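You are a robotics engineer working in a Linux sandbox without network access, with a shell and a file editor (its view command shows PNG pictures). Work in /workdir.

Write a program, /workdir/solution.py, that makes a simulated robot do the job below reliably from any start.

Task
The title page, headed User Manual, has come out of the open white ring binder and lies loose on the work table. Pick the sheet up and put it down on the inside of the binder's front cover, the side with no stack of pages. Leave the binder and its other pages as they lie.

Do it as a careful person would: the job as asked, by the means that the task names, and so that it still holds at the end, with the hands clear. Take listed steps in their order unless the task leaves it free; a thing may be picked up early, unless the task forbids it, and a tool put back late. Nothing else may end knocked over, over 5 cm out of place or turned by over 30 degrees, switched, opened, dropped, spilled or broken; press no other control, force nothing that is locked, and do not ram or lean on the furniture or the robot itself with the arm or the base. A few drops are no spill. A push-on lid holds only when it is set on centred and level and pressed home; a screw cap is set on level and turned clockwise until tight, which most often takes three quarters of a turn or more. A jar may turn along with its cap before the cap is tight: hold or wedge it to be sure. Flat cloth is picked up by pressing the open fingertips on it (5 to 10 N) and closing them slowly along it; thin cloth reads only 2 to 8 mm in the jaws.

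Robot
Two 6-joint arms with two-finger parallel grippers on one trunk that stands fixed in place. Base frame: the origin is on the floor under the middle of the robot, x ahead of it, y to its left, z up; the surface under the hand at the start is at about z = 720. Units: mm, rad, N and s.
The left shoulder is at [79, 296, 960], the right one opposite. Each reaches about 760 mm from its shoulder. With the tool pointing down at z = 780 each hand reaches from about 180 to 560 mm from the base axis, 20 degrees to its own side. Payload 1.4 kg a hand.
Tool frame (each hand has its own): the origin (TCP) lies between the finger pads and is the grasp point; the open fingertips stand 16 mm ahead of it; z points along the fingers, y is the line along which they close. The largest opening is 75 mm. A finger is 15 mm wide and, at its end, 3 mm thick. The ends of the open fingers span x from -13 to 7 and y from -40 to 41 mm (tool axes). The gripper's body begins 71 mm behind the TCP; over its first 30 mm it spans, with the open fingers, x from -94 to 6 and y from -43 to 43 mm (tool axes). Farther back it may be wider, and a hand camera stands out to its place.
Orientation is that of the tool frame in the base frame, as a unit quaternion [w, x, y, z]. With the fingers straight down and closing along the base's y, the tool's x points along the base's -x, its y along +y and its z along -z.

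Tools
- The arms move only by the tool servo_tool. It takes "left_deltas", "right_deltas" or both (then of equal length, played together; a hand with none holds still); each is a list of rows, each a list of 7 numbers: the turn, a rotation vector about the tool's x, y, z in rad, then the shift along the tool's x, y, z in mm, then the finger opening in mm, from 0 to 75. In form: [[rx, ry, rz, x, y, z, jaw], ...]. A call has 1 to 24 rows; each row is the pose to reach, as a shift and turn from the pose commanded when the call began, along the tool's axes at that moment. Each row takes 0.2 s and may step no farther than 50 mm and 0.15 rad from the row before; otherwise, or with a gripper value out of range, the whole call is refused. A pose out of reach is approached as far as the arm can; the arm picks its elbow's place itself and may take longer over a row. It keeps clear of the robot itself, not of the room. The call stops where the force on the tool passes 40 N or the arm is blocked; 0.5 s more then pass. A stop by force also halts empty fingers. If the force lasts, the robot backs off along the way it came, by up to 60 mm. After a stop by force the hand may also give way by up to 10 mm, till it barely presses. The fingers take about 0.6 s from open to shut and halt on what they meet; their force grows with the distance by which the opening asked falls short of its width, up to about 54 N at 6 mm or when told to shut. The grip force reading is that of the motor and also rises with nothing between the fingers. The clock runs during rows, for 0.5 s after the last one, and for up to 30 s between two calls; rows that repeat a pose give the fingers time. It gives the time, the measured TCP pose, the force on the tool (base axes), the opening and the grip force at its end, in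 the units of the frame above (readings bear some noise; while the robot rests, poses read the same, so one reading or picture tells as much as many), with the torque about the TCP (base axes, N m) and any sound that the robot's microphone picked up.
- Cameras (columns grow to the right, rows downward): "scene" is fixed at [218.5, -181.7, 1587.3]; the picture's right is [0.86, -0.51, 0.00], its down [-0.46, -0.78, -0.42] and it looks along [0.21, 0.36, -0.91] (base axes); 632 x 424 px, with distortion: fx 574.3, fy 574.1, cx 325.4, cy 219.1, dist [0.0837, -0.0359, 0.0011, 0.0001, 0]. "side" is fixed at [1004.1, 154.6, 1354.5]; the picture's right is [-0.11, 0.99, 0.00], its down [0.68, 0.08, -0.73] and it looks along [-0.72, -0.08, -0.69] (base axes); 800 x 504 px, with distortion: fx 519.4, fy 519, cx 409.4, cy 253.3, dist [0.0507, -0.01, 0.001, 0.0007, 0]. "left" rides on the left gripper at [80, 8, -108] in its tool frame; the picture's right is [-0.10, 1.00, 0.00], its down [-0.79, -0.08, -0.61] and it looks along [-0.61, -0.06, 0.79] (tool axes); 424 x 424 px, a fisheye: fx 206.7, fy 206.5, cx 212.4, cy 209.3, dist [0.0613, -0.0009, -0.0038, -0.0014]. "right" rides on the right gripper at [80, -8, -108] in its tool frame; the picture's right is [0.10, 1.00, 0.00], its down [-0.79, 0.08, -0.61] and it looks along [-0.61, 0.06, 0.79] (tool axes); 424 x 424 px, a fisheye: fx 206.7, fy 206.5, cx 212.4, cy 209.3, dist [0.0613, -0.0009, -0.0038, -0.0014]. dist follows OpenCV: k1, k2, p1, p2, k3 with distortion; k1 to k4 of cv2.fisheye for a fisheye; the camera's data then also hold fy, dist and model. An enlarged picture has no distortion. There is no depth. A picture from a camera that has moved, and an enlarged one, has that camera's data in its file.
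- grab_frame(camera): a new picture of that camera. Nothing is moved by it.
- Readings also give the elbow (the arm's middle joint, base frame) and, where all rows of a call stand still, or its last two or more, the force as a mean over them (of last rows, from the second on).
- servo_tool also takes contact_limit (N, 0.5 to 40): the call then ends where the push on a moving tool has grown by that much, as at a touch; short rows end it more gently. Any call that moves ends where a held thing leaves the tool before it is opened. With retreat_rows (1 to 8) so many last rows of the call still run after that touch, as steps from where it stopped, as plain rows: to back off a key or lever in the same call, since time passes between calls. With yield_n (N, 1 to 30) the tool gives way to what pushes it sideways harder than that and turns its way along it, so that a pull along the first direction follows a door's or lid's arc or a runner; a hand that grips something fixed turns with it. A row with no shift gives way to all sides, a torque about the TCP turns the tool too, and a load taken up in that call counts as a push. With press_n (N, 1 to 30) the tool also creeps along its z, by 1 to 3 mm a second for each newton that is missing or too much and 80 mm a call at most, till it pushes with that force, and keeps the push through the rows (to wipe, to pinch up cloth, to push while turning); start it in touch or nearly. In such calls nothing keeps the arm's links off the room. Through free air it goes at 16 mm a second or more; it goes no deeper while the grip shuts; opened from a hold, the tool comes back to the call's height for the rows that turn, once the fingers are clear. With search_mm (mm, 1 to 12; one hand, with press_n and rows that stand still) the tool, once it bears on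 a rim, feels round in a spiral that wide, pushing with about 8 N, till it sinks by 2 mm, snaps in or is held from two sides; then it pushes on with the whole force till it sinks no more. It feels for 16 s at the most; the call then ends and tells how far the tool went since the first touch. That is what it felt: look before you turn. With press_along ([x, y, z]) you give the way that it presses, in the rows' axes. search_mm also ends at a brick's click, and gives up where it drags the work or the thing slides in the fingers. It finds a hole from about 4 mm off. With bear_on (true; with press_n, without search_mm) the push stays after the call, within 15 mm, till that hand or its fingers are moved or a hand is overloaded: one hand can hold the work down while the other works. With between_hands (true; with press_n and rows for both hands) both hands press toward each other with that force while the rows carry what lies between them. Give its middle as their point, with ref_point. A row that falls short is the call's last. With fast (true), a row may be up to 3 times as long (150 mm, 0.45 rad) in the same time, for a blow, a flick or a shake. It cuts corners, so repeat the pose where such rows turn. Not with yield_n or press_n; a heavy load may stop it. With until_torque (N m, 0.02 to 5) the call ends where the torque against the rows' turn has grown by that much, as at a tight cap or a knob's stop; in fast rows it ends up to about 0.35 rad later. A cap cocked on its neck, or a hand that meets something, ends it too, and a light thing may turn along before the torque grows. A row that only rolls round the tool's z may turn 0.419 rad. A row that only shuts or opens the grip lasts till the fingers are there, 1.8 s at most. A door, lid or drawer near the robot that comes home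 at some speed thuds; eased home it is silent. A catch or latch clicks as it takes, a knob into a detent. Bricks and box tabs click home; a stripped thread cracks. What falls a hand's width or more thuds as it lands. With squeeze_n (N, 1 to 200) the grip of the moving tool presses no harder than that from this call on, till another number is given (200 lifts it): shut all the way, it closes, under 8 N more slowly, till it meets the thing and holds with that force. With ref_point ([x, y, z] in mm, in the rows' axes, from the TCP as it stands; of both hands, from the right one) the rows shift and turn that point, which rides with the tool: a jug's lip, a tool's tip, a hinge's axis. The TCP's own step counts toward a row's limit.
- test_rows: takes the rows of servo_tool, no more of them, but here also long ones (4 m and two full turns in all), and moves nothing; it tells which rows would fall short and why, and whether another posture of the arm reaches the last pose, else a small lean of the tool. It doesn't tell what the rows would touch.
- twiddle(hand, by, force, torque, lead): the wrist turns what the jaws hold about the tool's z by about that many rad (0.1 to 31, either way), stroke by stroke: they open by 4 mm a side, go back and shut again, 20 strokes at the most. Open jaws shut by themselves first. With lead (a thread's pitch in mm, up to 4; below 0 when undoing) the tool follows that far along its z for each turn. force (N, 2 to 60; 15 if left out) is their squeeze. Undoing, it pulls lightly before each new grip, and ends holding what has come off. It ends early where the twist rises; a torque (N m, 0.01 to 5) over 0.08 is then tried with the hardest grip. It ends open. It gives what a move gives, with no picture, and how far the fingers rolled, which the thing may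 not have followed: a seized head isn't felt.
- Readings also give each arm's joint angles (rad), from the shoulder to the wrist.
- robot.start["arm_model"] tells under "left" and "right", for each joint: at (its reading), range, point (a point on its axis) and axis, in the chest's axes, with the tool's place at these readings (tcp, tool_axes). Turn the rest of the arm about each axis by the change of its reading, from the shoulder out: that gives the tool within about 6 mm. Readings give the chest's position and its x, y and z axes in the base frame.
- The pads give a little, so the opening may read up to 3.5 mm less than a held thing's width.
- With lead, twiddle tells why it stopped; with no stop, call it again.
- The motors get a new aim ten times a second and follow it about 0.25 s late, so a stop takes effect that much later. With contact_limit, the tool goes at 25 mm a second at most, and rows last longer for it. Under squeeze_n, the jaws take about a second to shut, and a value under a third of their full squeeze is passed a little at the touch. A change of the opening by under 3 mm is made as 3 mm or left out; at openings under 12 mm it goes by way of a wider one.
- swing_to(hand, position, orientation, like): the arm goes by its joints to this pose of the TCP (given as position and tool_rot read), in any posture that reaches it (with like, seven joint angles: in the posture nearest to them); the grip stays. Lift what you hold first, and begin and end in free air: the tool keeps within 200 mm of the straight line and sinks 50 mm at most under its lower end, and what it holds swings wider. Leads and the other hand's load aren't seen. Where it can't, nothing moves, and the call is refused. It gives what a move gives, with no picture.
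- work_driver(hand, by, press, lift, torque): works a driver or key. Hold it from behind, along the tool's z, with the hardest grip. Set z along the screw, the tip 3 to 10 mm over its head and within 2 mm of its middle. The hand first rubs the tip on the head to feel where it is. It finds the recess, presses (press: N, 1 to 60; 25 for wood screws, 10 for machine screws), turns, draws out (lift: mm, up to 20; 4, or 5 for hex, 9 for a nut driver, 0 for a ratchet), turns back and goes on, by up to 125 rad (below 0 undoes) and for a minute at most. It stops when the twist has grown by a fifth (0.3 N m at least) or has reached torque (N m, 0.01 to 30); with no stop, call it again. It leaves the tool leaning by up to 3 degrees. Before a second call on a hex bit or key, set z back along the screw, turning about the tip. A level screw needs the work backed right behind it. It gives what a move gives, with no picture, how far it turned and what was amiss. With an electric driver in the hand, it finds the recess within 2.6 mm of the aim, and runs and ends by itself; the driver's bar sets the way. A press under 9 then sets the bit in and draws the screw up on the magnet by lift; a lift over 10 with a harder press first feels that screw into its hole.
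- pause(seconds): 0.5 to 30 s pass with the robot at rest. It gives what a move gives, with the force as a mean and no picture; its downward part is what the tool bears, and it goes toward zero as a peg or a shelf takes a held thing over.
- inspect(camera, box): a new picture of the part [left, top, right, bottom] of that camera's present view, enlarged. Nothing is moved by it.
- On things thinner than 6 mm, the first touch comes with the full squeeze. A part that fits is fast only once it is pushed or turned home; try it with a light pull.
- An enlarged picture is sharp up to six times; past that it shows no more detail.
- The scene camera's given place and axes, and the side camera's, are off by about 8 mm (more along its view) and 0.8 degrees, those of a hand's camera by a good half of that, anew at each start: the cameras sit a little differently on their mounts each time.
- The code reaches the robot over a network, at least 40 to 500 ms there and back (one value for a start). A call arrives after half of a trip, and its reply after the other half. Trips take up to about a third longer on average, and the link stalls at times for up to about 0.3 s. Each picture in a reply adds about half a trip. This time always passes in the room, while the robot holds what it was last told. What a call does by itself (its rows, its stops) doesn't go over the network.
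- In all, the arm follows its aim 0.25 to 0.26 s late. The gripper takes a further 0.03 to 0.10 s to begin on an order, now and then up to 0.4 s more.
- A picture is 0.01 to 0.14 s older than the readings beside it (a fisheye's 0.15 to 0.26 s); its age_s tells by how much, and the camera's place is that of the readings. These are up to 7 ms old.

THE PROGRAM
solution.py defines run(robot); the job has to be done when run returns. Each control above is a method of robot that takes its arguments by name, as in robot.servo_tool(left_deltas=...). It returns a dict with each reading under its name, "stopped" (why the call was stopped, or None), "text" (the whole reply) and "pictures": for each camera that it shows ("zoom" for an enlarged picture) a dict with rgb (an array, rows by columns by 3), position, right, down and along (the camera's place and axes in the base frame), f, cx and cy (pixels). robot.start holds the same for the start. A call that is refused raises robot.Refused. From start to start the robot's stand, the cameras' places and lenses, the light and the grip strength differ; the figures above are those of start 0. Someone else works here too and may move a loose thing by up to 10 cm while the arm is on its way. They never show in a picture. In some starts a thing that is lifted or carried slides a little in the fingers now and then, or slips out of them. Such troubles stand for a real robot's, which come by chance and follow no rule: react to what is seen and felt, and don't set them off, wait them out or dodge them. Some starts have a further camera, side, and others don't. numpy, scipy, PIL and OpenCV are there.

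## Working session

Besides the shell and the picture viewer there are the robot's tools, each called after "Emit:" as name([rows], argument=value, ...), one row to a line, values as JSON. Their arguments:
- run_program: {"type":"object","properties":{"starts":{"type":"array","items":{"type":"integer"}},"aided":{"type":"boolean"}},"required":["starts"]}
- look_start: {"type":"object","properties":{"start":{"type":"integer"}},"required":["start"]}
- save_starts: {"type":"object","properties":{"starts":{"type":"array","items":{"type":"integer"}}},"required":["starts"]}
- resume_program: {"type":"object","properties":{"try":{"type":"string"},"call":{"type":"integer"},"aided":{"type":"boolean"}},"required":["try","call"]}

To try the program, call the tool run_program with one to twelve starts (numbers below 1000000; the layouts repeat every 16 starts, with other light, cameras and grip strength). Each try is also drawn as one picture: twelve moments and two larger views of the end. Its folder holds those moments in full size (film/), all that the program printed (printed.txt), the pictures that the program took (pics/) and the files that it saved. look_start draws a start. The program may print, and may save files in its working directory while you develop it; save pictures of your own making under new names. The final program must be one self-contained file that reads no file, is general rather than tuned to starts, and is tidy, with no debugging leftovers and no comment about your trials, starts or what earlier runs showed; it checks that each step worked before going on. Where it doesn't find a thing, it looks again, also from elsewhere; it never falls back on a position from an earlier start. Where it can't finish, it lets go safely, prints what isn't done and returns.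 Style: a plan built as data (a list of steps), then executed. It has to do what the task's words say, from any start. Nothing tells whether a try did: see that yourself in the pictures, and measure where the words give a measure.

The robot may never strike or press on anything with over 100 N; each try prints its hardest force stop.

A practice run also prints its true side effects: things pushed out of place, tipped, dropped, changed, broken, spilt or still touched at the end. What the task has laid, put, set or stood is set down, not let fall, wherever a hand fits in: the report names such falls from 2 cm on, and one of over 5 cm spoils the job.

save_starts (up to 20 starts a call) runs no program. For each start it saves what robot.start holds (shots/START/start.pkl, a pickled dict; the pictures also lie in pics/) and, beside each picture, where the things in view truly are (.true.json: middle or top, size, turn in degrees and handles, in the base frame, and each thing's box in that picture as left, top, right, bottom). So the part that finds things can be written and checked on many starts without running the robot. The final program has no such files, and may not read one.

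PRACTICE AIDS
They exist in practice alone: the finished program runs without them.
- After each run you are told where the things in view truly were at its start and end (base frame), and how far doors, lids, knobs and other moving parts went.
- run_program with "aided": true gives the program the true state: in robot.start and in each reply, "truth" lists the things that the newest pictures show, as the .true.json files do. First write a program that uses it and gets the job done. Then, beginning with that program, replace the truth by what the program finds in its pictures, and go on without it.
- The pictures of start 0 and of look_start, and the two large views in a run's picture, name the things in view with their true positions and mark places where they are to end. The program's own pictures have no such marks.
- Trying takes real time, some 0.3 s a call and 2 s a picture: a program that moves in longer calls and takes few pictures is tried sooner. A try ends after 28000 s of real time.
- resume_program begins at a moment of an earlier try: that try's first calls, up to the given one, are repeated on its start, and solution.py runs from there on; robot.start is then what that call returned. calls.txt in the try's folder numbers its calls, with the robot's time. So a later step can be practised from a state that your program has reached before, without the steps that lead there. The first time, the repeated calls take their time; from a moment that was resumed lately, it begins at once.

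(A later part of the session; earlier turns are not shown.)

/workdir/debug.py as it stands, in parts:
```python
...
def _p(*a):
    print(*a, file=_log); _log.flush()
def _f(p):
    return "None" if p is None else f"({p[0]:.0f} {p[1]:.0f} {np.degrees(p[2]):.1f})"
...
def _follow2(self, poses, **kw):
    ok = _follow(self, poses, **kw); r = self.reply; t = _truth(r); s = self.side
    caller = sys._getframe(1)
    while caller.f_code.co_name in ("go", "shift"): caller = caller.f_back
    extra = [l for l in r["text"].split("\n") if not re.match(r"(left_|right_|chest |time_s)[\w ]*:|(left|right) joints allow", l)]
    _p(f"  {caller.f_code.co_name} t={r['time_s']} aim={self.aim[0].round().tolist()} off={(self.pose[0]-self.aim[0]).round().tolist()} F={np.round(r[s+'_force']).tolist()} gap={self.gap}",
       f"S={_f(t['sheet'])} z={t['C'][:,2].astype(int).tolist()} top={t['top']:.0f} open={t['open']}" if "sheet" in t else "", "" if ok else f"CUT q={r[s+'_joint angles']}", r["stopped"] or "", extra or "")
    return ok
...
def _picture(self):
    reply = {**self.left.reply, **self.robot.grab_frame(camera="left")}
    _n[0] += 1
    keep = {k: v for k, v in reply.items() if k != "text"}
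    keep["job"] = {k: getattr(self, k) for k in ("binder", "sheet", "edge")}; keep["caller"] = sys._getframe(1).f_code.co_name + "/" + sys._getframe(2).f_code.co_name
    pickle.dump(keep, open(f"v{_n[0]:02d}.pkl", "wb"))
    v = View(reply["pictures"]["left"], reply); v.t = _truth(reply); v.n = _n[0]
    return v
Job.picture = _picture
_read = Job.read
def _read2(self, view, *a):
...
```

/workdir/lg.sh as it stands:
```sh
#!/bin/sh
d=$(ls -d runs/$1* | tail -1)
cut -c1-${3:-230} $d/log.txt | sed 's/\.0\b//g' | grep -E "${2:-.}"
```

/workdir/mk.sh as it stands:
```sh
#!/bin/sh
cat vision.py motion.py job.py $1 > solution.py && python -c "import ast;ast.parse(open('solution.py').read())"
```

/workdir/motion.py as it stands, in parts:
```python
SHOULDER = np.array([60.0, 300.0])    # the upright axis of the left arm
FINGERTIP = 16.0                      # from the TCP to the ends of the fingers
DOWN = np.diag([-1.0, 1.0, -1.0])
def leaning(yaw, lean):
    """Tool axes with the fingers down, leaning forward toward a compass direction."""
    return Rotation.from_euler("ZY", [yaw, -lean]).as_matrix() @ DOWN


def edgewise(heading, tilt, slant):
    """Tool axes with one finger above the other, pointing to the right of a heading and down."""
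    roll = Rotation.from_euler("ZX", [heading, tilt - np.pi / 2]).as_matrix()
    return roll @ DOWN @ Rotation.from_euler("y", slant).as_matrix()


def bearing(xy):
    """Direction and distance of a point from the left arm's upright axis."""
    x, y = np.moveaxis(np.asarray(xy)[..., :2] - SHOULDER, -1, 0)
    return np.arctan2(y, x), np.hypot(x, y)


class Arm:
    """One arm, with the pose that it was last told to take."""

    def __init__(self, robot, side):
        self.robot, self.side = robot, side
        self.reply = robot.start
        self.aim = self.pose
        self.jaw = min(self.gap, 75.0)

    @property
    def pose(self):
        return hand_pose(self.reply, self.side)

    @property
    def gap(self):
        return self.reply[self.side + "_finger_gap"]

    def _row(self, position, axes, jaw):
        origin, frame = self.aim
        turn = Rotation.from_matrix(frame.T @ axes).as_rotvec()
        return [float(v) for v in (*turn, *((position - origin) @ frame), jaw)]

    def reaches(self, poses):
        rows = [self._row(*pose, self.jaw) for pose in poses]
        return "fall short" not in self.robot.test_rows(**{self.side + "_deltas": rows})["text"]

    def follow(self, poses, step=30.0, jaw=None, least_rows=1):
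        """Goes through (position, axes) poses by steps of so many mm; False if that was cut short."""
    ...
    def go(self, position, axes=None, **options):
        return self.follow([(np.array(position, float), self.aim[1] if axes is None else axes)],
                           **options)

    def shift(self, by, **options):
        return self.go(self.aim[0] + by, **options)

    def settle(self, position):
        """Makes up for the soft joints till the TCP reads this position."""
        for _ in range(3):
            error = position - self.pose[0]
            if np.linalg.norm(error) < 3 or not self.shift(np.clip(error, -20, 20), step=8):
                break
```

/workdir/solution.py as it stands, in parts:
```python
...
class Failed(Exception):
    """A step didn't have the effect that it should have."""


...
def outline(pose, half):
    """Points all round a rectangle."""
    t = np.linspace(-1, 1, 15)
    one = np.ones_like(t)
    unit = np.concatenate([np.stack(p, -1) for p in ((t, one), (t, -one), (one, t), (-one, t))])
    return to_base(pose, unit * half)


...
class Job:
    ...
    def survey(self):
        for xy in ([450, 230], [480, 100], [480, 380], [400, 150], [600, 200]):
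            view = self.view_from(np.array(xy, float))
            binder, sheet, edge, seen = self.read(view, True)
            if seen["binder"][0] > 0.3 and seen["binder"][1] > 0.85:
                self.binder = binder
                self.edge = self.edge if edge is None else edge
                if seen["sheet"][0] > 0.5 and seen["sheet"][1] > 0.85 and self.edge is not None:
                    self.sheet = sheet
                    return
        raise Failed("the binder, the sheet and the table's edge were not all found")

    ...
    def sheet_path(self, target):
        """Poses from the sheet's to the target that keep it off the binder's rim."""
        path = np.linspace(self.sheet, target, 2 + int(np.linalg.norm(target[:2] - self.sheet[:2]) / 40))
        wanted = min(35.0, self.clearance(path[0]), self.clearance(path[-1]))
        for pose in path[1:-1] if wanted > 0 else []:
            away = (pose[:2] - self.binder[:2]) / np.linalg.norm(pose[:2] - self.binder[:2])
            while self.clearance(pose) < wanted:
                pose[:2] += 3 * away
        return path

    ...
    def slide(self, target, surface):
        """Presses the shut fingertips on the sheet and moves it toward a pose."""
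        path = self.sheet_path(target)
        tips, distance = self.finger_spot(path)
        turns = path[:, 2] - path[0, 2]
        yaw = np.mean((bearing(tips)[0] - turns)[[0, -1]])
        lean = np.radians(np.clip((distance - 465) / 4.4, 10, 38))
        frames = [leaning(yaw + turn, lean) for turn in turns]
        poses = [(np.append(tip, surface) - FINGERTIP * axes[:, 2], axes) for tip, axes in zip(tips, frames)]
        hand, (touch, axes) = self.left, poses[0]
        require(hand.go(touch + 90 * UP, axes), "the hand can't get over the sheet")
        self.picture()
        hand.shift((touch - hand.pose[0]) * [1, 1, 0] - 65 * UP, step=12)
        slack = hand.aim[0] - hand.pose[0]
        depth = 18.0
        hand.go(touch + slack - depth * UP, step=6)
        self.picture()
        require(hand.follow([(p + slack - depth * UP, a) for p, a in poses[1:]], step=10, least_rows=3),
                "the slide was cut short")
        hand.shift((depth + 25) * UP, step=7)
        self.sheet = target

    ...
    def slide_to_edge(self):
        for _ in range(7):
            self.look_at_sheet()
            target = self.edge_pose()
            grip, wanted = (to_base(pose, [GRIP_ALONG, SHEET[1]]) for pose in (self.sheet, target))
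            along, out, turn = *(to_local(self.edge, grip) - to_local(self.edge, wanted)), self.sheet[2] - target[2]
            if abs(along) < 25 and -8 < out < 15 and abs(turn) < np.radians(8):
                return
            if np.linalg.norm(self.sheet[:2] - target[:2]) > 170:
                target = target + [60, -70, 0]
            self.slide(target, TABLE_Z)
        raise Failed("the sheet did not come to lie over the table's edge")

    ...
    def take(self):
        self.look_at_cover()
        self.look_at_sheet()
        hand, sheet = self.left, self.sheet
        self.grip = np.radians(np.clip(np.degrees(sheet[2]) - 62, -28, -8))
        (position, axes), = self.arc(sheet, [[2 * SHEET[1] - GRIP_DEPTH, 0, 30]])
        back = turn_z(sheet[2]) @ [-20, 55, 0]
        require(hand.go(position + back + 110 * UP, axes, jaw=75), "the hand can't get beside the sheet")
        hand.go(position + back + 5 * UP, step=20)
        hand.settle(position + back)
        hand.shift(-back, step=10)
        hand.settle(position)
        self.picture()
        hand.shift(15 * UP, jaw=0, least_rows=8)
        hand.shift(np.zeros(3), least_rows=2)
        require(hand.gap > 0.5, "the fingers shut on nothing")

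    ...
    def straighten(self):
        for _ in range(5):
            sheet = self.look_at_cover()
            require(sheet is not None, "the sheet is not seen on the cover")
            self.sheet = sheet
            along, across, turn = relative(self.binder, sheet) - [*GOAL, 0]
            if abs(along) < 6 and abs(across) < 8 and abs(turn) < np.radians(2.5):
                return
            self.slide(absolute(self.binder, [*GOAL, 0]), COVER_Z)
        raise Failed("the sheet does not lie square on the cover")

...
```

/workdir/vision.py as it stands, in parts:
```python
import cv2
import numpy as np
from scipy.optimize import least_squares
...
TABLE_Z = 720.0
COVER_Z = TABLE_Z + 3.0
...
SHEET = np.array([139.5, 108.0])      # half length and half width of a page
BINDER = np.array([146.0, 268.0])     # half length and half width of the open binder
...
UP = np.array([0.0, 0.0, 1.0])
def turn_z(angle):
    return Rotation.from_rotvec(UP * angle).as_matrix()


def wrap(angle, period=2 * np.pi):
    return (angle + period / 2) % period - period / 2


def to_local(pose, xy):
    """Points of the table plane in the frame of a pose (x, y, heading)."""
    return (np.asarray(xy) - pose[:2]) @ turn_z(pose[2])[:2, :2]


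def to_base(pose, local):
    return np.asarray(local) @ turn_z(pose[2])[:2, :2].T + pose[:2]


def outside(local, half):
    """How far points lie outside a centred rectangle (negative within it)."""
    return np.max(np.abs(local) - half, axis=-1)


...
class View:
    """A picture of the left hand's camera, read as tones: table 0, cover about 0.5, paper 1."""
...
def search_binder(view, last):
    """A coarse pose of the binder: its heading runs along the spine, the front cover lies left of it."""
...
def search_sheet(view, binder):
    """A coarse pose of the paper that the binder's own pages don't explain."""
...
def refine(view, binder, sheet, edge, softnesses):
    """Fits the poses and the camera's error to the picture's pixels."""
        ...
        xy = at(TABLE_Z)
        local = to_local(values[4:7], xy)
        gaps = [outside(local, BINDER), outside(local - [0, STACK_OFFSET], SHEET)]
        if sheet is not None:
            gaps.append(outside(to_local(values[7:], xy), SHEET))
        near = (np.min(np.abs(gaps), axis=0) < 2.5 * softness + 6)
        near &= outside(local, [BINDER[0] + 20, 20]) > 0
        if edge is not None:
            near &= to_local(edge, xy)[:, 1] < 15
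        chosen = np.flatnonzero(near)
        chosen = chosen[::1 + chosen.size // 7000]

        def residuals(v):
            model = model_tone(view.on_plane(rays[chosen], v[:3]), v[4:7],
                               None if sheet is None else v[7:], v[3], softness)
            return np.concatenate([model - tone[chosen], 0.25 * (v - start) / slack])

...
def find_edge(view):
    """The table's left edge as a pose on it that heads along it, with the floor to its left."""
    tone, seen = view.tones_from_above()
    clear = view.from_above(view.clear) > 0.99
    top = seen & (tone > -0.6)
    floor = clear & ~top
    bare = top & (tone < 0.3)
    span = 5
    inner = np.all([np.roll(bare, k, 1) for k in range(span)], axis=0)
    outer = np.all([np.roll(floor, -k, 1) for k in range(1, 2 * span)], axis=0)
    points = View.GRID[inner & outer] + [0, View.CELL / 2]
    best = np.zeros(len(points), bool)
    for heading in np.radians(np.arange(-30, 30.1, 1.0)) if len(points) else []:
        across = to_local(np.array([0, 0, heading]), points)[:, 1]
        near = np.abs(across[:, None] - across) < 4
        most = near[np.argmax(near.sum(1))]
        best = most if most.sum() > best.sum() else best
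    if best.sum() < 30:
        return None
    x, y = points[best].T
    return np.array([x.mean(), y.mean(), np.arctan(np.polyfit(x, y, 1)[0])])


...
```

```bash
cd /workdir && python - <<'EOF'
s=open('vision.py').read()
s=s.replace('import cv2\n','from collections import namedtuple\n\nimport cv2\n',1)
s=s.replace("near &= to_local(edge, xy)[:, 1] < 15","near &= to_local(edge, xy)[:, 1] < 5")
s=s.replace("if best.sum() < 30:","if best.sum() < 24:")
open('vision.py','w').write(s)
s=open('motion.py').read()
s=s.replace('''    def _row(self''','''    @property
    def lift_force(self):
        return self.reply[self.side + "_force"][2]

    def _row(self''')
open('motion.py','w').write(s)
EOF
cat > job.py <<'EOF'


VIEW_Z = TABLE_Z + 230.0
GRIP_REACH = 505.0                    # from the arm's axis to where the sheet is taken
GRIP_TURN = np.radians(42)            # between the sheet and the table's edge there
OVERHANG = 38.0                       # of the gripped point beyond the table's edge
GRIP_POINT = np.array([15.0, SHEET[1]])
GRIP_DEPTH = 14.0
GOAL = np.array([0.0, 135.0, 0.0])    # the sheet's pose in the binder's frame
LAY_MARGIN = np.array([0.0, 12.0, 0.0])   # keeps the sheet off the rings while it is laid
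# The hand's way while the sheet unrolls from its free edge: distance, height, tilt in degrees.
ARC = np.array([[58, 245, 52], [78, 205, 50], [102, 175, 47], [136, 140, 42], [170, 98, 35],
                [192, 55, 28], [200, 26, 23]], float)

Sight = namedtuple("Sight", "binder sheet edge")
Step = namedtuple("Step", "name action retry_from")


class Failed(Exception):
    """A step didn't have the effect that it should have."""


def require(condition, complaint):
    if not condition:
        raise Failed(complaint)


def outline(pose, half):
    """Points all round a rectangle."""
    t = np.linspace(-1, 1, 15)
    one = np.ones_like(t)
    unit = np.concatenate([np.stack(p, -1) for p in ((t, one), (t, -one), (one, t), (-one, t))])
    return to_base(pose, unit * half)


def relative(frame, pose):
    """A rectangle's pose in the frame of another pose."""
    return np.append(to_local(frame, pose[:2]), wrap(pose[2] - frame[2], np.pi))


def absolute(frame, pose):
    return np.append(to_base(frame, pose[:2]), frame[2] + pose[2])


def close(offset, distance, degrees):
    return np.linalg.norm(offset[:2]) < distance and abs(offset[2]) < np.radians(degrees)


class Job:
    """The steps of the job, and what is known of the things' poses (x, y, heading)."""

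    def __init__(self, robot):
        self.robot = robot
        self.hand = Arm(robot, "left")
        self.binder = self.sheet = self.edge = None
        self.goal = None
        self.slant = 0.0

    # Looking

    def picture(self):
        return View(self.robot.grab_frame(camera="left")["pictures"]["left"], self.hand.reply)

    def rise(self):
        position = self.hand.aim[0]
        if position[2] < TABLE_Z + 90:
            self.hand.go([*position[:2], TABLE_Z + 100], step=15)

    def view_toward(self, xy, yaw_offset=0.0):
        """A picture from above, taken with shut fingers so that they hide little."""
        yaw, distance = bearing(xy)
        lean = np.clip((distance - 490) / 10, 0, 20)
        radius = np.clip(distance - 30, 300, 410 + 3.5 * lean)
        position = [*(SHOULDER + radius * turn_z(yaw)[:2, 0]), VIEW_Z]
        self.rise()
        self.hand.go(position, leaning(yaw + yaw_offset, np.radians(lean)), jaw=0, step=40)
        self.hand.rest()
        return self.picture()

    def read(self, view, seek_binder):
        """The poses that a picture shows clearly; None for the others."""
        binder = self.binder
        if seek_binder:
            binder = refine(view, search_binder(view, binder), None, None, [14, 6])[0]
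        sheet = search_sheet(view, binder)
        for softnesses in ([14, 8], [5, 3]):
            edge = find_edge(view)
            binder, sheet = refine(view, binder, sheet, self.edge if edge is None else edge, softnesses)
        sheet[2] = GRIP_TURN + wrap(sheet[2] - GRIP_TURN, np.pi)
        shares = agreement(view, binder, sheet)
        return Sight(binder if shares["binder"][0] > 0.3 and shares["binder"][1] > 0.85 else None,
                     sheet if shares["sheet"][0] > 0.45 and shares["sheet"][1] > 0.85 else None,
                     find_edge(view))

    def note(self, sight):
        for name, pose in sight._asdict().items():
            if pose is not None:
                setattr(self, name, pose)

    def survey(self):
        self.binder = self.sheet = None
        for xy in ([450, 60], [480, 330], [620, 200], [350, 100], [400, 480], [600, 0]):
            self.note(self.read(self.view_toward(np.array(xy, float)), True)._replace(
                **({} if self.binder is not None else {})))
            if all(pose is not None for pose in (self.binder, self.sheet, self.edge)):
                return
        raise Failed("the binder, the sheet and the table's edge were not all found")

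    def look_at_sheet(self):
        for yaw_offset in (-0.3, 0.2, -0.7):
            sight = self.read(self.view_toward(self.sheet[:2], yaw_offset), False)
            if sight.sheet is not None:
                return self.note(sight)
        raise Failed("the sheet is no longer where it was")

    def look_at_cover(self):
        for yaw_offset in (0.0, 0.5, -0.4):
            sight = self.read(self.view_toward(to_base(self.binder, [40, 110]), yaw_offset), True)
            if sight.binder is not None:
                self.binder, self.goal = sight.binder, absolute(sight.binder, GOAL)
                return sight
        raise Failed("the binder is no longer where it was")

    # Sliding

    def clearance(self, sheet):
        return outside(to_local(self.binder, outline(sheet, SHEET)), BINDER).min()

    def sheet_path(self, target):
        """Poses from the sheet's to the target that keep it off the binder's rim."""
        path = np.linspace(self.sheet, target, 2 + int(np.linalg.norm(target[:2] - self.sheet[:2]) / 40))
        wanted = min(35.0, self.clearance(path[0]), self.clearance(path[-1]))
        for pose in path[1:-1] if wanted > 0 else []:
            away = (pose[:2] - self.binder[:2]) / np.linalg.norm(pose[:2] - self.binder[:2])
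            while self.clearance(pose) < wanted:
                pose[:2] += 3 * away
        return path

    def finger_way(self, path):
        """The way of the point to press on: near the sheet's middle, in reach and over the table."""
        spots = np.stack(np.meshgrid(np.linspace(-1, 1, 21), np.linspace(-1, 1, 15)), -1)
        spots = spots.reshape(-1, 2) * (SHEET - 35)
        tips = np.array([to_base(pose, spots) for pose in path])
        too_far = np.maximum(bearing(tips)[1].max(0) - 570, 0)
        off_table = np.maximum(to_local(self.edge, tips)[..., 1].max(0) + 50, 0)
        return tips[:, np.argmin(np.linalg.norm(spots, axis=1) + 3 * too_far + 10 * off_table)]

    def press(self, touch, axes):
        """Sets the fingertips down with a few newtons; gives the aim's offset from the touch."""
        hand = self.hand
        require(hand.go(touch + 90 * UP, axes, jaw=0), "the hand can't get over the sheet")
        hand.shift((touch - hand.pose[0]) * [1, 1, 0] - 65 * UP, step=12)
        slack, idle = hand.aim[0] - hand.pose[0], hand.lift_force
        for depth in range(5, 36, 5):
            hand.go(touch + slack - depth * UP, step=6)
            held_up = (hand.pose[0] + slack - hand.aim[0])[2]
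            if held_up > 17 or (held_up > 4 and hand.lift_force - idle > 4):
                return hand.aim[0] - touch
        raise Failed("the fingertips felt no table")

    def slide(self, target):
        """Moves the sheet toward a pose with the shut fingertips, unless it isn't where expected."""
        hand, path = self.hand, self.sheet_path(target)
        tips, turns = self.finger_way(path), path[:, 2] - path[0, 2]
        directions, distances = bearing(tips)
        yaw = np.mean((directions - turns)[[0, -1]])
        lean = np.radians(np.clip((distances.max() - 465) / 4.4, 10, 38))
        surface = COVER_Z if outside(to_local(self.binder, tips[0]), BINDER) < 0 else TABLE_Z
        frames = [leaning(yaw + turn, lean) for turn in turns]
        poses = [(np.append(tip, surface) - FINGERTIP * axes[:, 2], axes) for tip, axes in zip(tips, frames)]
        offset = self.press(*poses[0])
        seen = self.read(self.picture(), False).sheet
        if seen is not None and close(relative(self.sheet, seen), 40, 12):
            hand.follow([(position + offset, axes) for position, axes in poses[1:]], step=10, least_rows=4)
            hand.rest()
            self.sheet = target
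        elif seen is not None:
            self.sheet = seen
        hand.shift((25 - offset[2]) * UP, step=5)

    def edge_pose(self):
        """The gripped point's pose when the sheet's left side stands out over the table's edge."""
        along, across = to_local(self.edge, SHOULDER)
        along += np.sqrt(max(GRIP_REACH ** 2 - (OVERHANG - across) ** 2, 0))
        return absolute(self.edge, [along, OVERHANG, GRIP_TURN])

    def ready_to_take(self):
        wanted, point = self.edge_pose(), to_base(self.sheet, GRIP_POINT)
        along, out = to_local(self.edge, point) - to_local(self.edge, wanted[:2])
        return abs(along) < 25 and -9 < out < 15 and abs(self.sheet[2] - wanted[2]) < np.radians(7)

    def slide_to_edge(self):
        for _ in range(8):
            self.look_at_sheet()
            if self.ready_to_take():
                return
            target = absolute(self.edge_pose(), [*-GRIP_POINT, 0])
            if np.linalg.norm(self.sheet[:2] - target[:2]) > 150:
                target = target + np.append(turn_z(self.edge[2])[:2, :2] @ [45, -55], 0)
            self.slide(target)
        raise Failed("the sheet did not come to lie over the table's edge")

    # Carrying

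    def holding_poses(self, sheet, rows):
        """Hand poses that hold the sheet's left side while its right side stays as in this pose."""
        return [(np.append(to_base(sheet, [GRIP_POINT[0], distance - SHEET[1]]), TABLE_Z + height),
                 edgewise(sheet[2], np.radians(tilt), self.slant)) for distance, height, tilt in rows]

    def grip_poses(self):
        """Above, beside and on the sheet's overhanging side."""
        (position, axes), = self.holding_poses(self.sheet, [[2 * SHEET[1] - GRIP_DEPTH, 4, 22]])
        beside = position + turn_z(self.sheet[2]) @ [-20, 55, 0]
        return [(beside + 110 * UP, axes), (beside, axes), (position, axes)]

    def lift_poses(self):
        poses = self.holding_poses(self.sheet, ARC[::-1][1:] + [0, 12, 0])
        inward = -turn_z(bearing(self.sheet)[0])[:, 0]
        return [(position + pull * inward, axes)
                for (position, axes), pull in zip(poses, [0, 0, 0, 10, 25, 45])]

    def lay_poses(self):
        return self.holding_poses(absolute(self.goal, LAY_MARGIN), ARC)

    def holds_sheet(self):
        return self.hand.jaw == 0 and self.hand.gap > 0.5

    def take(self):
        hand = self.hand
        self.look_at_cover()
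        self.look_at_sheet()
        for self.slant in np.radians([-18, -12, -24, -6]):
            if hand.reaches(self.grip_poses() + self.lift_poses() + self.lay_poses()):
                break
        else:
            raise Failed("the way from the table's edge to the cover is out of reach")
        above, beside, grip = self.grip_poses()
        require(hand.go(*above, jaw=75) and hand.go(*beside, step=20), "the hand can't get beside the sheet")
        hand.settle(beside[0])
        require(hand.shift(grip[0] - beside[0], step=10), "the fingers were stopped short of the sheet")
        hand.settle(grip[0])
        hand.shift(26 * UP, jaw=0, least_rows=8)
        hand.rest(2)
        require(self.holds_sheet(), "the fingers shut on nothing")

    def lift(self):
        arrived = self.hand.follow(self.lift_poses(), step=20)
        require(self.holds_sheet(), "the sheet slipped out of the fingers")
        require(arrived, "the hand was stopped")

    def carry(self):
        position, axes = self.lay_poses()[0]
        arrived = self.hand.follow([(position + 15 * UP, axes), (position, axes)], step=25)
        require(self.holds_sheet(), "the sheet slipped out of the fingers")
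        require(arrived, "the hand was stopped")
        self.sheet = absolute(self.goal, LAY_MARGIN)

    def lay(self):
        """Lets the hanging sheet's free edge touch, then unrolls the sheet from there."""
        hand, poses = self.hand, self.holding_poses(self.sheet, ARC)
        slack = hand.aim[0] - hand.pose[0]
        hand.follow([(position + slack, axes) for position, axes in poses[1:]], step=15)
        require(self.holds_sheet(), "the sheet slipped out of the fingers")
        hand.settle(poses[-1][0])

    def let_go(self):
        hand, frame = self.hand, turn_z(self.sheet[2])
        hand.shift(np.zeros(3), jaw=16, least_rows=4)
        hand.shift(frame @ [-10, 60, 8], step=10)
        hand.shift(frame @ [0, 15, 75], step=20)
        require(hand.gap > 10, "the fingers did not open")

    def straighten(self):
        for nudges_left in range(4, -1, -1):
            self.sheet = self.look_at_cover().sheet
            require(self.sheet is not None, "the sheet is not seen on the cover")
            offset = relative(self.goal, self.sheet)
            if close(offset, 7, 2) or (nudges_left == 0 and close(offset, 20, 6)):
                return
            require(nudges_left and close(offset, 130, 45), "the sheet does not lie on the cover")
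            self.slide(np.append(self.goal[:2], self.sheet[2] - offset[2]))

    # Before and after

    def park_right_hand(self):
        Arm(self.robot, "right").go([250, -420, 980], DOWN, step=45)
        self.hand.rest()

    def withdraw(self):
        self.rise()
        self.hand.go([330, 330, VIEW_Z + 20], DOWN, step=40)

    def make_safe(self):
        """Lays down a sheet that is still held, and lifts the hand off the table."""
        if self.holds_sheet():
            poses = self.holding_poses(self.sheet, ARC)
            for position, axes in poses:
                if position[2] < self.hand.pose[0][2] + 20:
                    self.hand.go(position, axes, step=20)
            self.let_go()
        self.rise()


PLAN = [
    Step("move the right hand aside", Job.park_right_hand, 0),
    Step("find the binder, the sheet and the table's edge", Job.survey, 1),
    Step("slide the sheet part way over the table's edge", Job.slide_to_edge, 1),
    Step("take the sheet by its faces", Job.take, 1),
    Step("lift the sheet", Job.lift, 1),
    Step("carry it over the front cover", Job.carry, 1),
    Step("lay it down", Job.lay, 1),
    Step("let go of it", Job.let_go, 1),
    Step("set it square on the cover", Job.straighten, 1),
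    Step("move the hand clear", Job.withdraw, 9),
]
RETRIES = 5


def run(robot):
    job, index, retries = Job(robot), 0, RETRIES
    while index < len(PLAN):
        step = PLAN[index]
        try:
            step.action(job)
            index += 1
        except (Failed, robot.Refused) as failure:
            print(f"Could not {step.name}: {failure}.")
            job.make_safe()
            if retries == 0:
                job.withdraw()
                print("Not done: " + "; ".join(left.name for left in PLAN[index:-1]) + ".")
                return
            index, retries = step.retry_from, retries - 1
    print("The title page lies on the inside of the front cover.")
EOF
python - <<'EOF'
s=open('/workdir/job.py').read()
s=s.replace('''            self.note(self.read(self.view_toward(np.array(xy, float)), True)._replace(
                **({} if self.binder is not None else {})))
''','''            sight = self.read(self.view_toward(np.array(xy, float)), True)
            if sight.binder is not None or self.binder is not None:
                self.note(sight)
''')
open('/workdir/job.py','w').write(s)
s=open('/workdir/motion.py').read()
s=s.replace('''    def settle(self''','''    def rest(self, rows=1):
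        return self.shift(np.zeros(3), least_rows=rows)

    def settle(self''')
open('/workdir/motion.py','w').write(s)
s=open('/workdir/debug.py').read()
s=s.replace("self.left.reply","self.hand.reply").replace('("go", "shift")','("go", "shift", "rest")')
i=s.index("_read = Job.read")
s=s[:i]+'''_agreement = agreement
def agreement(view, b, s):
    seen = _agreement(view, b, s); t = view.t
    _p(f"LOOK {view.n} {sys._getframe(2).f_code.co_name} B={_f(b)} S={_f(s)} rel={_f(relative(b,s))} E={_f(find_edge(view))}", [np.round(x, 2).tolist() for x in seen.values()], "err", np.degrees(view.error[:2]).round(1).tolist(), view.error[2].round(1),
       "| dB", _f(b - t["binder"]) if "binder" in t else "", "dS", _f(s - t["sheet"]) if "sheet" in t else "", "truerel", _f(relative(t["binder"], t["sheet"])) if "sheet" in t and "binder" in t else "")
    return seen
'''
open('/workdir/debug.py','w').write(s)
EOF
./mk.sh debug.py
```

```text
(no output)
```

Emit:
run_program(starts=[1,2,3], aided=true)

```text
start 1: the program ran to its end; ended at 145 s after 88 calls; force stops 0; side effects: none; picture: runs/012_start1/film.png
truly, at the start (base frame, mm): user manual page middle [651.0, 168.0, 720.0], its own corners [[502.0, 253.0, 720.0], [524.0, 38.0, 720.0], [801.0, 67.0, 720.0], [779.0, 282.0, 720.0]], 100% lying open; open front cover of the binder top [288.0, 118.0, 723.0], turned 96.0 degrees; binder ring half middle [301.0, -17.0, 743.0], turned to -0.0 degrees (shut 0.0, open 20.0); binder ring half middle [299.0, 4.0, 743.0], turned to -0.0 degrees (shut 0.0, open 20.0); ring binder middle [300.0, -7.0, 724.0], turned 96.0 degrees; important information page middle [309.0, -108.0, 727.0], its own corners [[161.0, -21.0, 732.0], [181.0, -236.0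, 725.0], [458.0, -211.0, 725.0], [439.0, 4.0, 732.0]], 100% lying open; setting up page middle [311.0, -108.0, 726.0], its own corners [[162.0, -22.0, 731.0], [183.0, -237.0, 725.0], [461.0, -209.0, 725.0], [440.0, 6.0, 731.0]], 100% lying open; daily checks page middle [310.0, -107.0, 726.0], its own corners [[162.0, -22.0, 731.0], [183.0, -236.0, 724.0], [460.0, -209.0, 724.0], [440.0, 5.0, 731.0]], 100% lying open; service record page middle [309.0, -107.0, 725.0], its own corners [[161.0, -21.0, 731.0], [181.0, -235.0, 724.0], [459.0, -210.0, 724.0], [439.0, 5.0, 730.0]], 100% lying open; spare parts page middle [311.0, -107.0, 725.0], its own corners [[162.0, -22.0, 730.0], [184.0, -237.0, 724.0], [462.0, -208.0, 724.0], [440.0, 6.0, 730.0]], 100% lying open; fault log page middle [309.0, -107.0, 725.0], its own corners [[161.0, -21.0, 729.0], [181.0, -235.0, 724.0], [459.0, -210.0, 724.0], [439.0, 5.0, 729.0]], 100% lying open; binder back cover middle [314.0, -149.0, 721.0], turned to 0.0 degrees (shut 97.0, open 0.0); ring lever middle [447.0, 8.0, 731.0], turned to -0.0 degrees (shut 0.0, open 40.0); ring lever middle [154.0, -21.0, 731.0], turned to -0.0 degrees (shut 0.0, open 40.0); binder front cover middle [287.0, 136.0, 721.0], turned to 0.0 degrees (shut 97.0, open 0.0); ballpoint pen middle [588.0, -205.0, 725.0], turned 41.0 degrees
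truly, at the end (base frame, mm): user manual page middle [285.0, 129.0, 723.0], its own corners [[138.0, 218.0, 723.0], [154.0, 3.0, 723.0], [433.0, 23.0, 723.0], [417.0, 239.0, 723.0]], 100% lying open; open front cover of the binder top [288.0, 118.0, 723.0], turned 95.0 degrees; binder front cover middle [287.0, 136.0, 721.0], turned to 0.0 degrees (shut 97.0, open 0.0); eraser middle [450.0, -550.0, 726.0], turned 90.0 degrees; binder back cover middle [314.0, -149.0, 721.0], turned to 0.0 degrees (shut 97.0, open 0.0); binder ring half middle [299.0, 4.0, 743.0], turned to -0.0 degrees (shut 0.0, open 20.0); important information page middle [309.0, -108.0, 729.0], its own corners [[161.0, -21.0, 731.0], [181.0, -235.0, 733.0], [458.0, -211.0, 730.0], [439.0, 4.0, 732.0]], 100% lying open; setting up page middle [311.0, -107.0, 728.0], its own corners [[162.0, -22.0, 731.0], [183.0, -237.0, 732.0], [461.0, -209.0, 730.0], [439.0, 6.0, 731.0]], 100% lying open; service record page middle [309.0, -107.0, 727.0], its own corners [[161.0, -20.0, 731.0], [181.0, -235.0, 731.0], [459.0, -210.0, 728.0], [439.0, 5.0, 730.0]], 100% lying open; fault log page middle [309.0, -107.0, 726.0], its own corners [[161.0, -20.0, 729.0], [182.0, -235.0, 730.0], [458.0, -210.0, 728.0], [439.0, 5.0, 729.0]], 100% lying open; spare parts page middle [311.0, -107.0, 726.0], its own corners [[162.0, -22.0, 729.0], [184.0, -236.0, 724.0], [461.0, -208.0, 723.0], [440.0, 7.0, 730.0]], 100% lying open; warranty page middle [310.0, -107.0, 724.0], its own corners [[162.0, -21.0, 729.0], [182.0, -236.0, 724.0], [460.0, -209.0, 723.0], [439.0, 6.0, 729.0]], 100% lying open; binder ring half middle [301.0, -17.0, 743.0], turned to -0.0 degrees (shut 0.0, open 20.0); ring lever middle [447.0, 8.0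, 731.0], turned to -0.0 degrees (shut 0.0, open 40.0); ring binder middle [300.0, -7.0, 724.0], turned 95.0 degrees; highlighter middle [605.0, -550.0, 728.0], turned 90.0 degrees
truly, parts that move: binder ring half turns from 0 (shut) to 20 (open) degrees: -0 at the start, -0 to -0 on the way, -0 at the end; binder ring half turns from 0 (shut) to 20 (open) degrees: -0 at the start, -0 to -0 on the way, -0 at the end; binder back cover turns from 97 (shut) to 0 (open) degrees: 0 at the start, 0 to 0 on the way, 0 at the end; ring lever turns from 0 (shut) to 40 (open) degrees: -0 at the start, -0 to -0 on the way, -0 at the end; ring lever turns from 0 (shut) to 40 (open) degrees: -0 at the start, -0 to -0 on the way, -0 at the end; binder front cover turns from 97 (shut) to 0 (open) degrees: 0 at the start, 0 to 0 on the way, 0 at the end; ring lever turns from 0 (shut) to 40 (open) degrees: -0 at the start, -0 to -0 on the way, -0 at the end; pen button slides from 0 (shut) to 6 (open) mm: -0 at the start, -0 to -0 on the way, -0 at the end
The title page lies on the inside of the front cover.

start 2: the program ran to its end; ended at 189 s after 107 calls; force stops 0; side effects: none; picture: runs/012_start2/film.png
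truly, at the start (base frame, mm): user manual page middle [701.0, 218.0, 720.0], its own corners [[552.0, 303.0, 720.0], [574.0, 88.0, 720.0], [851.0, 117.0, 720.0], [829.0, 332.0, 720.0]], 100% lying open; open front cover of the binder top [338.0, 168.0, 723.0], turned 96.0 degrees; binder ring half middle [351.0, 33.0, 743.0], turned to -0.0 degrees (shut 0.0, open 20.0); ring lever middle [204.0, 29.0, 731.0], turned to -0.0 degrees (shut 0.0, open 40.0); binder ring half middle [349.0, 54.0, 743.0], turned to -0.0 degrees (shut 0.0, open 20.0); ring binder middle [350.0, 43.0, 724.0], turned 96.0 degrees; important information page middle [359.0, -58.0, 727.0], its own corners [[211.0, 29.0, 732.0], [231.0, -186.0, 725.0], [508.0, -161.0, 725.0], [489.0, 54.0, 732.0]], 100% lying open; service record page middle [359.0, -57.0, 725.0], its own corners [[211.0, 29.0, 731.0], [231.0, -185.0, 724.0], [509.0, -160.0, 724.0], [489.0, 55.0, 730.0]], 100% lying open; setting up page middle [361.0, -58.0, 726.0], its own corners [[212.0, 28.0, 731.0], [233.0, -187.0, 725.0], [511.0, -159.0, 725.0], [490.0, 56.0, 731.0]], 100% lying open; fault log page middle [359.0, -57.0, 725.0], its own corners [[211.0, 29.0, 729.0], [231.0, -185.0, 724.0], [509.0, -160.0, 724.0], [489.0, 55.0, 729.0]], 100% lying open; spare parts page middle [361.0, -57.0, 725.0], its own corners [[212.0, 28.0, 730.0], [234.0, -187.0, 724.0], [512.0, -158.0, 724.0], [490.0, 56.0, 730.0]], 100% lying open; binder back cover middle [364.0, -99.0, 721.0], turned to 0.0 degrees (shut 97.0, open 0.0); binder front cover middle [337.0, 186.0, 721.0], turned to 0.0 degrees (shut 97.0, open 0.0); ring lever middle [497.0, 58.0, 731.0], turned to -0.0 degrees (shut 0.0, open 40.0); ballpoint pen middle [638.0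, -155.0, 725.0], turned 41.0 degrees
truly, at the end (base frame, mm): user manual page middle [334.0, 190.0, 723.0], its own corners [[187.0, 278.0, 723.0], [205.0, 63.0, 723.0], [483.0, 86.0, 723.0], [465.0, 302.0, 723.0]], 100% lying open; open front cover of the binder top [338.0, 168.0, 723.0], turned 95.0 degrees; binder front cover middle [337.0, 186.0, 721.0], turned to 0.0 degrees (shut 97.0, open 0.0); binder ring half middle [349.0, 54.0, 743.0], turned to -0.0 degrees (shut 0.0, open 20.0); eraser middle [500.0, -500.0, 726.0], turned 90.0 degrees; binder ring half middle [351.0, 33.0, 743.0], turned to -0.0 degrees (shut 0.0, open 20.0); ring binder middle [350.0, 43.0, 724.0], turned 95.0 degrees; ring lever middle [497.0, 58.0, 731.0], turned to -0.0 degrees (shut 0.0, open 40.0); ring lever middle [204.0, 29.0, 731.0], turned to -0.0 degrees (shut 0.0, open 40.0); binder back cover middle [364.0, -99.0, 721.0], turned to 0.0 degrees (shut 97.0, open 0.0)
truly, parts that move: binder ring half turns from 0 (shut) to 20 (open) degrees: -0 at the start, -0 to -0 on the way, -0 at the end; ring lever turns from 0 (shut) to 40 (open) degrees: -0 at the start, -0 to -0 on the way, -0 at the end; binder ring half turns from 0 (shut) to 20 (open) degrees: -0 at the start, -0 to -0 on the way, -0 at the end; binder back cover turns from 97 (shut) to 0 (open) degrees: 0 at the start, 0 to 0 on the way, 0 at the end; binder front cover turns from 97 (shut) to 0 (open) degrees: 0 at the start, 0 to 0 on the way, 0 at the end; ring lever turns from 0 (shut) to 40 (open) degrees: -0 at the start, -0 to -0 on the way, -0 at the end; pen button slides from 0 (shut) to 6 (open) mm: -0 at the start, -0 to -0 on the way, -0 at the end; ring lever turns from 0 (shut) to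 40 (open) degrees: -0 at the start, -0 to -0 on the way, -0 at the end
The title page lies on the inside of the front cover.

start 3: the program ran to its end; ended at 285 s after 169 calls; force stops 0; side effects: none; picture: runs/012_start3/film.png
truly, at the start (base frame, mm): user manual page middle [751.0, 168.0, 720.0], its own corners [[602.0, 253.0, 720.0], [624.0, 38.0, 720.0], [901.0, 67.0, 720.0], [879.0, 282.0, 720.0]], 100% lying open; open front cover of the binder top [388.0, 118.0, 723.0], turned 96.0 degrees; ring lever middle [254.0, -21.0, 731.0], turned to -0.0 degrees (shut 0.0, open 40.0); binder ring half middle [401.0, -17.0, 743.0], turned to -0.0 degrees (shut 0.0, open 20.0); binder ring half middle [399.0, 4.0, 743.0], turned to -0.0 degrees (shut 0.0, open 20.0); binder front cover middle [387.0, 136.0, 721.0], turned to 0.0 degrees (shut 97.0, open 0.0); ring binder middle [400.0, -6.0, 724.0], turned 96.0 degrees; important information page middle [409.0, -108.0, 727.0], its own corners [[261.0, -21.0, 732.0], [281.0, -236.0, 725.0], [559.0, -211.0, 725.0], [539.0, 4.0, 732.0]], 100% lying open; setting up page middle [411.0, -107.0, 726.0], its own corners [[262.0, -22.0, 731.0], [283.0, -237.0, 725.0], [561.0, -209.0, 725.0], [540.0, 6.0, 731.0]], 100% lying open; spare parts page middle [411.0, -107.0, 725.0], its own corners [[262.0, -22.0, 730.0], [284.0, -237.0, 724.0], [562.0, -208.0, 724.0], [540.0, 7.0, 730.0]], 100% lying open; binder back cover middle [414.0, -149.0, 721.0], turned to 0.0 degrees (shut 97.0, open 0.0); ring lever middle [547.0, 8.0, 731.0], turned to -0.0 degrees (shut 0.0, open 40.0)
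truly, at the end (base frame, mm): user manual page middle [382.0, 139.0, 724.0], its own corners [[234.0, 225.0, 724.0], [255.0, 10.0, 723.0], [533.0, 38.0, 723.0], [511.0, 253.0, 723.0]], 100% lying open; open front cover of the binder top [388.0, 118.0, 723.0], turned 96.0 degrees; binder front cover middle [387.0, 136.0, 721.0], turned to 0.0 degrees (shut 97.0, open 0.0); binder ring half middle [399.0, 4.0, 743.0], turned to -0.0 degrees (shut 0.0, open 20.0); binder back cover middle [414.0, -149.0, 721.0], turned to 0.0 degrees (shut 97.0, open 0.0); eraser middle [550.0, -550.0, 726.0], turned 90.0 degrees; binder ring half middle [402.0, -17.0, 743.0], turned to -0.0 degrees (shut 0.0, open 20.0); ring binder middle [400.0, -6.0, 724.0], turned 96.0 degrees; important information page middle [409.0, -108.0, 727.0], its own corners [[261.0, -21.0, 732.0], [281.0, -236.0, 725.0], [559.0, -211.0, 725.0], [539.0, 4.0, 732.0]], 100% lying open; setting up page middle [411.0, -107.0, 726.0], its own corners [[262.0, -22.0, 731.0], [283.0, -237.0, 725.0], [561.0, -209.0, 725.0], [540.0, 6.0, 731.0]], 100% lying open; service record page middle [409.0, -107.0, 725.0], its own corners [[262.0, -20.0, 731.0], [281.0, -235.0, 724.0], [559.0, -210.0, 724.0], [539.0, 5.0, 730.0]], 100% lying open; fault log page middle [410.0, -107.0, 725.0], its own corners [[261.0, -20.0, 729.0], [281.0, -235.0, 724.0], [559.0, -210.0, 724.0], [539.0, 5.0, 729.0]], 100% lying open; spare parts page middle [411.0, -107.0, 725.0], its own corners [[262.0, -22.0, 730.0], [284.0, -237.0, 724.0], [562.0, -208.0, 724.0], [540.0, 7.0, 730.0]], 100% lying open; ring lever middle [254.0, -21.0, 731.0], turned to -0.0 degrees (shut 0.0, open 40.0)
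truly, parts that move: ring lever turns from 0 (shut) to 40 (open) degrees: -0 at the start, -0 to -0 on the way, -0 at the end; binder ring half turns from 0 (shut) to 20 (open) degrees: -0 at the start, -0 to -0 on the way, -0 at the end; binder ring half turns from 0 (shut) to 20 (open) degrees: -0 at the start, -0 to -0 on the way, -0 at the end; binder front cover turns from 97 (shut) to 0 (open) degrees: 0 at the start, 0 to 0 on the way, 0 at the end; binder back cover turns from 97 (shut) to 0 (open) degrees: 0 at the start, 0 to 0 on the way, 0 at the end; ring lever turns from 0 (shut) to 40 (open) degrees: -0 at the start, -0 to -0 on the way, -0 at the end; ring lever turns from 0 (shut) to 40 (open) degrees: -0 at the start, -0 to -0 on the way, -0 at the end; pen button slides from 0 (shut) to 6 (open) mm: -0 at the start, -0 to -0 on the way, -0 at the end
The title page lies on the inside of the front cover.
```

```bash
cd /workdir && ./lg.sh 012_start1 'LOOK|slide|take|lift|carry|lay|let_go|CUT|press' 200 | sed 's/open=1//; s/gap=0 //; s/z=\[720, 720, 720, 720\] top=721//; s/z=\[723, 723, 723, 723\]//'
```

```text
LOOK 1 survey B=(302 -14 6) S=(651 158 5.9) rel=(365 134 -0.1) E=None [[0.78, 0.98], [0.97, 1]] err [0.7, -0.6] 6.4 | dB (2 -7 0.4) dS (-1 -2 -0.1) truerel (366 132 0.4)
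LOOK 2 survey B=(305 -9 5.7) S=(652 159 6) rel=(363 133 0.3) E=(566 524 -1) [[0.38, 0.99], [0.78, 1]] err [-0.1, -0.2] 7.1 | dB (5 -2 0.1) dS (1 -1 0) truerel (366 132 0.4)
LOOK 3 look_at_sheet B=(305 -12 5.5) S=(654 156 5.9) rel=(363 134 0.3) E=(800 518 -1.2) [[0.47, 0.99], [0.83, 1]] err [0.5, -0.4] 6.4 | dB (5 -5 -0.1) dS (2 -4 -0.1) truerel (366 132 0.4)
  press t=20 aim=[605, 164, 825] off=[-0, 2, 5] F=[-2, 1, 0] S=(652 160 6)     
  press t=21.8 aim=[605, 162, 760] off=[3, 0, 9] F=[0, -1, 3] S=(652 160 6)     
  press t=23.7 aim=[602, 164, 721] off=[8, -1, 18] F=[-4, 2, 6] S=(655 159 6)     
  press t=24.5 aim=[602, 164, 716] off=[11, -1, 23] F=[-4, 1, 6] S=(658 158 6.2)     
  press t=25.3 aim=[602, 164, 711] off=[14, -2, 27] F=[-5, 2, 7] S=(661 158 6.2)     
LOOK 4 slide B=(329 -13 -4.4) S=(666 157 5.9) rel=(323 196 10.3) E=None [[0.03, 1], [0.75, 0.96]] err [3.5, 0.6] 11.4 | dB (29 -6 -10) dS (5 -1 -0.2) truerel (376 129 0.5)
  slide t=34.2 aim=[547, 393, 711] off=[32, -7, 26] F=[-2, -3, 6] S=(625 390 26.1) z=[720, 720, 720, 719] top=721    
  slide t=35 aim=[547, 393, 711] off=[32, -7, 27] F=[-0, -2, 6] S=(625 390 26.1) z=[720, 720, 720, 719] top=721    
  slide t=37.5 aim=[547, 393, 760] off=[-1, -3, -7] F=[4, 2, -4] S=(594 399 29.1) z=[720, 720, 720, 718] top=721    
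LOOK 5 look_at_sheet B=(308 -7 5.8) S=(597 400 29.5) rel=(328 375 23.7) E=(662 527 -0.9) [[0.35, 0.99], [0.84, 0.99]] err [0.1, -0.4] 7.8 | dB  dS (3 1 0.3) truerel 
  press t=44.8 aim=[592, 399, 825] off=[-3, 1, 5] F=[-14, -2, -1] S=(594 399 29.1) z=[720, 720, 720, 718] top=721    
  press t=46.6 aim=[595, 398, 760] off=[2, 2, 9] F=[-1, -0, 3] S=(594 399 29.1) z=[720, 720, 720, 718] top=721    
  press t=48.6 aim=[590, 397, 721] off=[7, 2, 17] F=[6, 1, 4] S=(596 400 29.4) z=[720, 720, 720, 718] top=721    
  press t=49.4 aim=[590, 397, 716] off=[9, 2, 21] F=[-1, 0, 5] S=(599 400 29.6) z=[720, 720, 720, 718] top=721    
  press t=50.1 aim=[590, 397, 711] off=[10, 2, 26] F=[-6, -0, 7] S=(600 400 29.6) z=[720, 720, 720, 718] top=721    
LOOK 6 slide B=(308 -7 5.8) S=(604 398 29.5) rel=(335 372 23.7) E=(697 523 -1.1) [[0, 0], [0.59, 0.98]] err [-0.1, -0] 8.6 | dB  dS (3 -2 -0.2) truerel 
  slide t=54.7 aim=[542, 473, 711] off=[32, -4, 26] F=[2, -2, 6] S=(576 463 39.2) z=[720, 720, 720, 692] top=722    
  slide t=55.5 aim=[542, 473, 711] off=[32, -4, 26] F=[4, -1, 5] S=(576 463 39.2) z=[720, 720, 720, 692] top=722    
  slide t=58 aim=[542, 473, 760] off=[-4, -4, -10] F=[-2, -1, -2] S=(540 464 41.4) z=[720, 720, 720, 691] top=722    
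LOOK 7 look_at_sheet B=(306 -7 5.5) S=(544 462 41.7) rel=(281 445 36.2) E=(354 530 -0.6) [[0.31, 0.98], [0.83, 0.96]] err [-0.4, -0.6] 6.3 | dB  dS (4 -1 0.3) truerel 
  press t=65.4 aim=[541, 461, 826] off=[-1, -0, 6] F=[-13, -3, -1] S=(540 464 41.4) z=[720, 720, 720, 691] top=722    
  press t=67.2 aim=[542, 461, 761] off=[3, 2, 9] F=[6, 1, -0] S=(540 464 41.4) z=[720, 720, 720, 691] top=722    
  press t=69.1 aim=[538, 459, 722] off=[3, 3, 15] F=[-2, -0, 5] S=(541 464 41.4) z=[720, 720, 720, 692] top=722    
LOOK 8 slide B=(306 -7 5.5) S=(542 468 42.3) rel=(280 450 36.8) E=None [[0, 0], [0.59, 0.89]] err [1.1, 1.5] 9.9 | dB  dS (1 4 0.9) truerel 
  slide t=72.3 aim=[543, 472, 722] off=[6, -2, 16] F=[-7, -3, 4] S=(549 470 41.9) z=[720, 720, 720, 686] top=722    
  slide t=73.1 aim=[543, 472, 722] off=[6, -2, 16] F=[-5, -3, 4] S=(549 470 41.9) z=[720, 720, 720, 686] top=722    
  slide t=75.2 aim=[543, 472, 761] off=[-4, -4, -12] F=[1, 0, -2] S=(547 469 42) z=[720, 720, 720, 685] top=722    
LOOK 9 look_at_sheet B=(308 -7 5.5) S=(552 467 42.4) rel=(289 449 36.9) E=(358 528 -2.2) [[0.31, 0.98], [0.82, 0.95]] err [-0.4, -0.9] 5.3 | dB  dS (5 -2 0.4) truerel 
LOOK 10 look_at_cover B=(303 -13 5.6) S=(547 467 42.8) rel=(290 453 37.2) E=None [[0.78, 0.98], [0.62, 1]] err [0.6, -1] 5.3 | dB (3 -6 0) dS (-0 -2 0.8) truerel (292 449 36.4)
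LOOK 11 look_at_sheet B=(307 -6 5.8) S=(550 470 42.6) rel=(290 449 36.7) E=(411 531 -1) [[0.32, 0.98], [0.85, 0.95]] err [0, -0.4] 8.1 | dB  dS (3 2 0.6) truerel 
  take t=93.5 aim=[445, 577, 834] off=[-1, 0, 4] F=[-5, -11, 3] gap=75 S=(547 469 42) z=[720, 720, 720, 685] top=722    
  take t=95.4 aim=[445, 577, 724] off=[-1, 2, 4] F=[-5, -10, 5] gap=75 S=(547 469 42) z=[720, 720, 720, 685] top=722    
  take t=98.2 aim=[499, 548, 720] off=[-4, -1, -7] F=[6, 11, -6] gap=75 S=(547 469 42) z=[720, 720, 720, 685] top=722    
  take t=101.3 aim=[501, 551, 757] off=[-3, -1, -9] F=[5, 10, -5] gap=1.5 S=(550 466 41.7) z=[742, 720, 720, 745] top=750    
  take t=102.2 aim=[501, 551, 757] off=[-3, -1, -9] F=[2, 6, -2] gap=1.5 S=(550 466 41.8) z=[742, 720, 720, 745] top=750    
  lift t=106 aim=[552, 429, 977] off=[-0, 1, -1] F=[-5, -3, -4] gap=1.5 S=(551 420 25.9) z=[973, 761, 794, 982] top=987 open=0.34   
  carry t=110.2 aim=[308, 85, 965] off=[1, -1, 1] F=[4, -1, 2] gap=1.4 S=(301 80 -7.7) z=[962, 751, 777, 971] top=975 open=0.33   
  lay t=115.2 aim=[294, 228, 745] off=[-1, 0, -1] F=[-1, -3, 2] gap=1.4 S=(287 130 4.7) z=[740, 723, 723, 747] top=750    
  let_go t=116.5 aim=[294, 228, 745] off=[-1, 0, -2] F=[1, 0, -0] gap=16 S=(286 131 4.8) z=[731, 723, 723, 740] top=742    
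  let_go t=118.1 aim=[288, 252, 751] off=[0, 0, 0] F=[-0, -4, 4] gap=16 S=(286 131 5.2) z=[730, 723, 723, 738] top=740  CUT q=[-0.435, 0.894, 0, 2.203, 0.522, 0.447, -0.5
  let_go t=118.9 aim=[288, 252, 752] off=[0, 0, 0] F=[0, -2, 3] gap=16 S=(286 131 5.2) z=[730, 723, 723, 738] top=740  CUT q=[-0.436, 0.894, 0, 2.203, 0.524, 0.449, -0.57
  rise t=119.7 aim=[288, 252, 752] off=[0, 0, 0] F=[0, -3, 2] gap=16 S=(286 131 5.2) z=[730, 723, 723, 738] top=740  CUT q=[-0.436, 0.894, 0, 2.203, 0.524, 0.449, -0.579]
LOOK 12 look_at_cover B=(306 -10 5.6) S=(292 116 3.5) rel=(-1 127 -2.1) E=None [[0.74, 0.96], [0.78, 1]] err [1.2, -1.6] 4.2 | dB (6 -3 0) dS (5 -0 -0.1) truerel (-0 124 -2)
  press t=127.4 aim=[290, 118, 829] off=[1, -1, 0] F=[5, -2, 0] S=(288 117 3.6)  top=724    
  press t=129.2 aim=[289, 119, 764] off=[1, -2, 2] F=[0, -1, 2] S=(288 117 3.6)  top=724    
  press t=130.9 aim=[289, 120, 732] off=[0, -2, 8] F=[-2, 2, 10] S=(288 117 3.6)  top=724    
LOOK 13 slide B=(300 -14 6.1) S=(286 110 4.3) rel=(-1 125 -1.8) E=None [[0.51, 0.97], [0.63, 0.99]] err [0.9, 0.1] 6.1 | dB (0 -7 0.5) dS (-2 -7 0.7) truerel (0 124 -2)
  slide t=133.9 aim=[289, 128, 732] off=[1, -9, 8] F=[-0, -2, 11] S=(288 117 3.6)  top=724    
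  slide t=134.9 aim=[289, 128, 732] off=[1, -9, 8] F=[-1, -3, 10] S=(288 117 3.6)  top=724    
  slide t=136.8 aim=[289, 128, 764] off=[-5, -0, -6] F=[1, -1, -2] S=(286 121 4.2)  top=724    
LOOK 14 look_at_cover B=(305 -9 5.8) S=(289 121 4.5) rel=(-3 131 -1.3) E=None [[0.72, 0.96], [0.78, 0.99]] err [1.3, -1.3] 3.6 | dB (5 -2 1.2) dS (4 -0 0.3) truerel (-4 129 -0.4)
```

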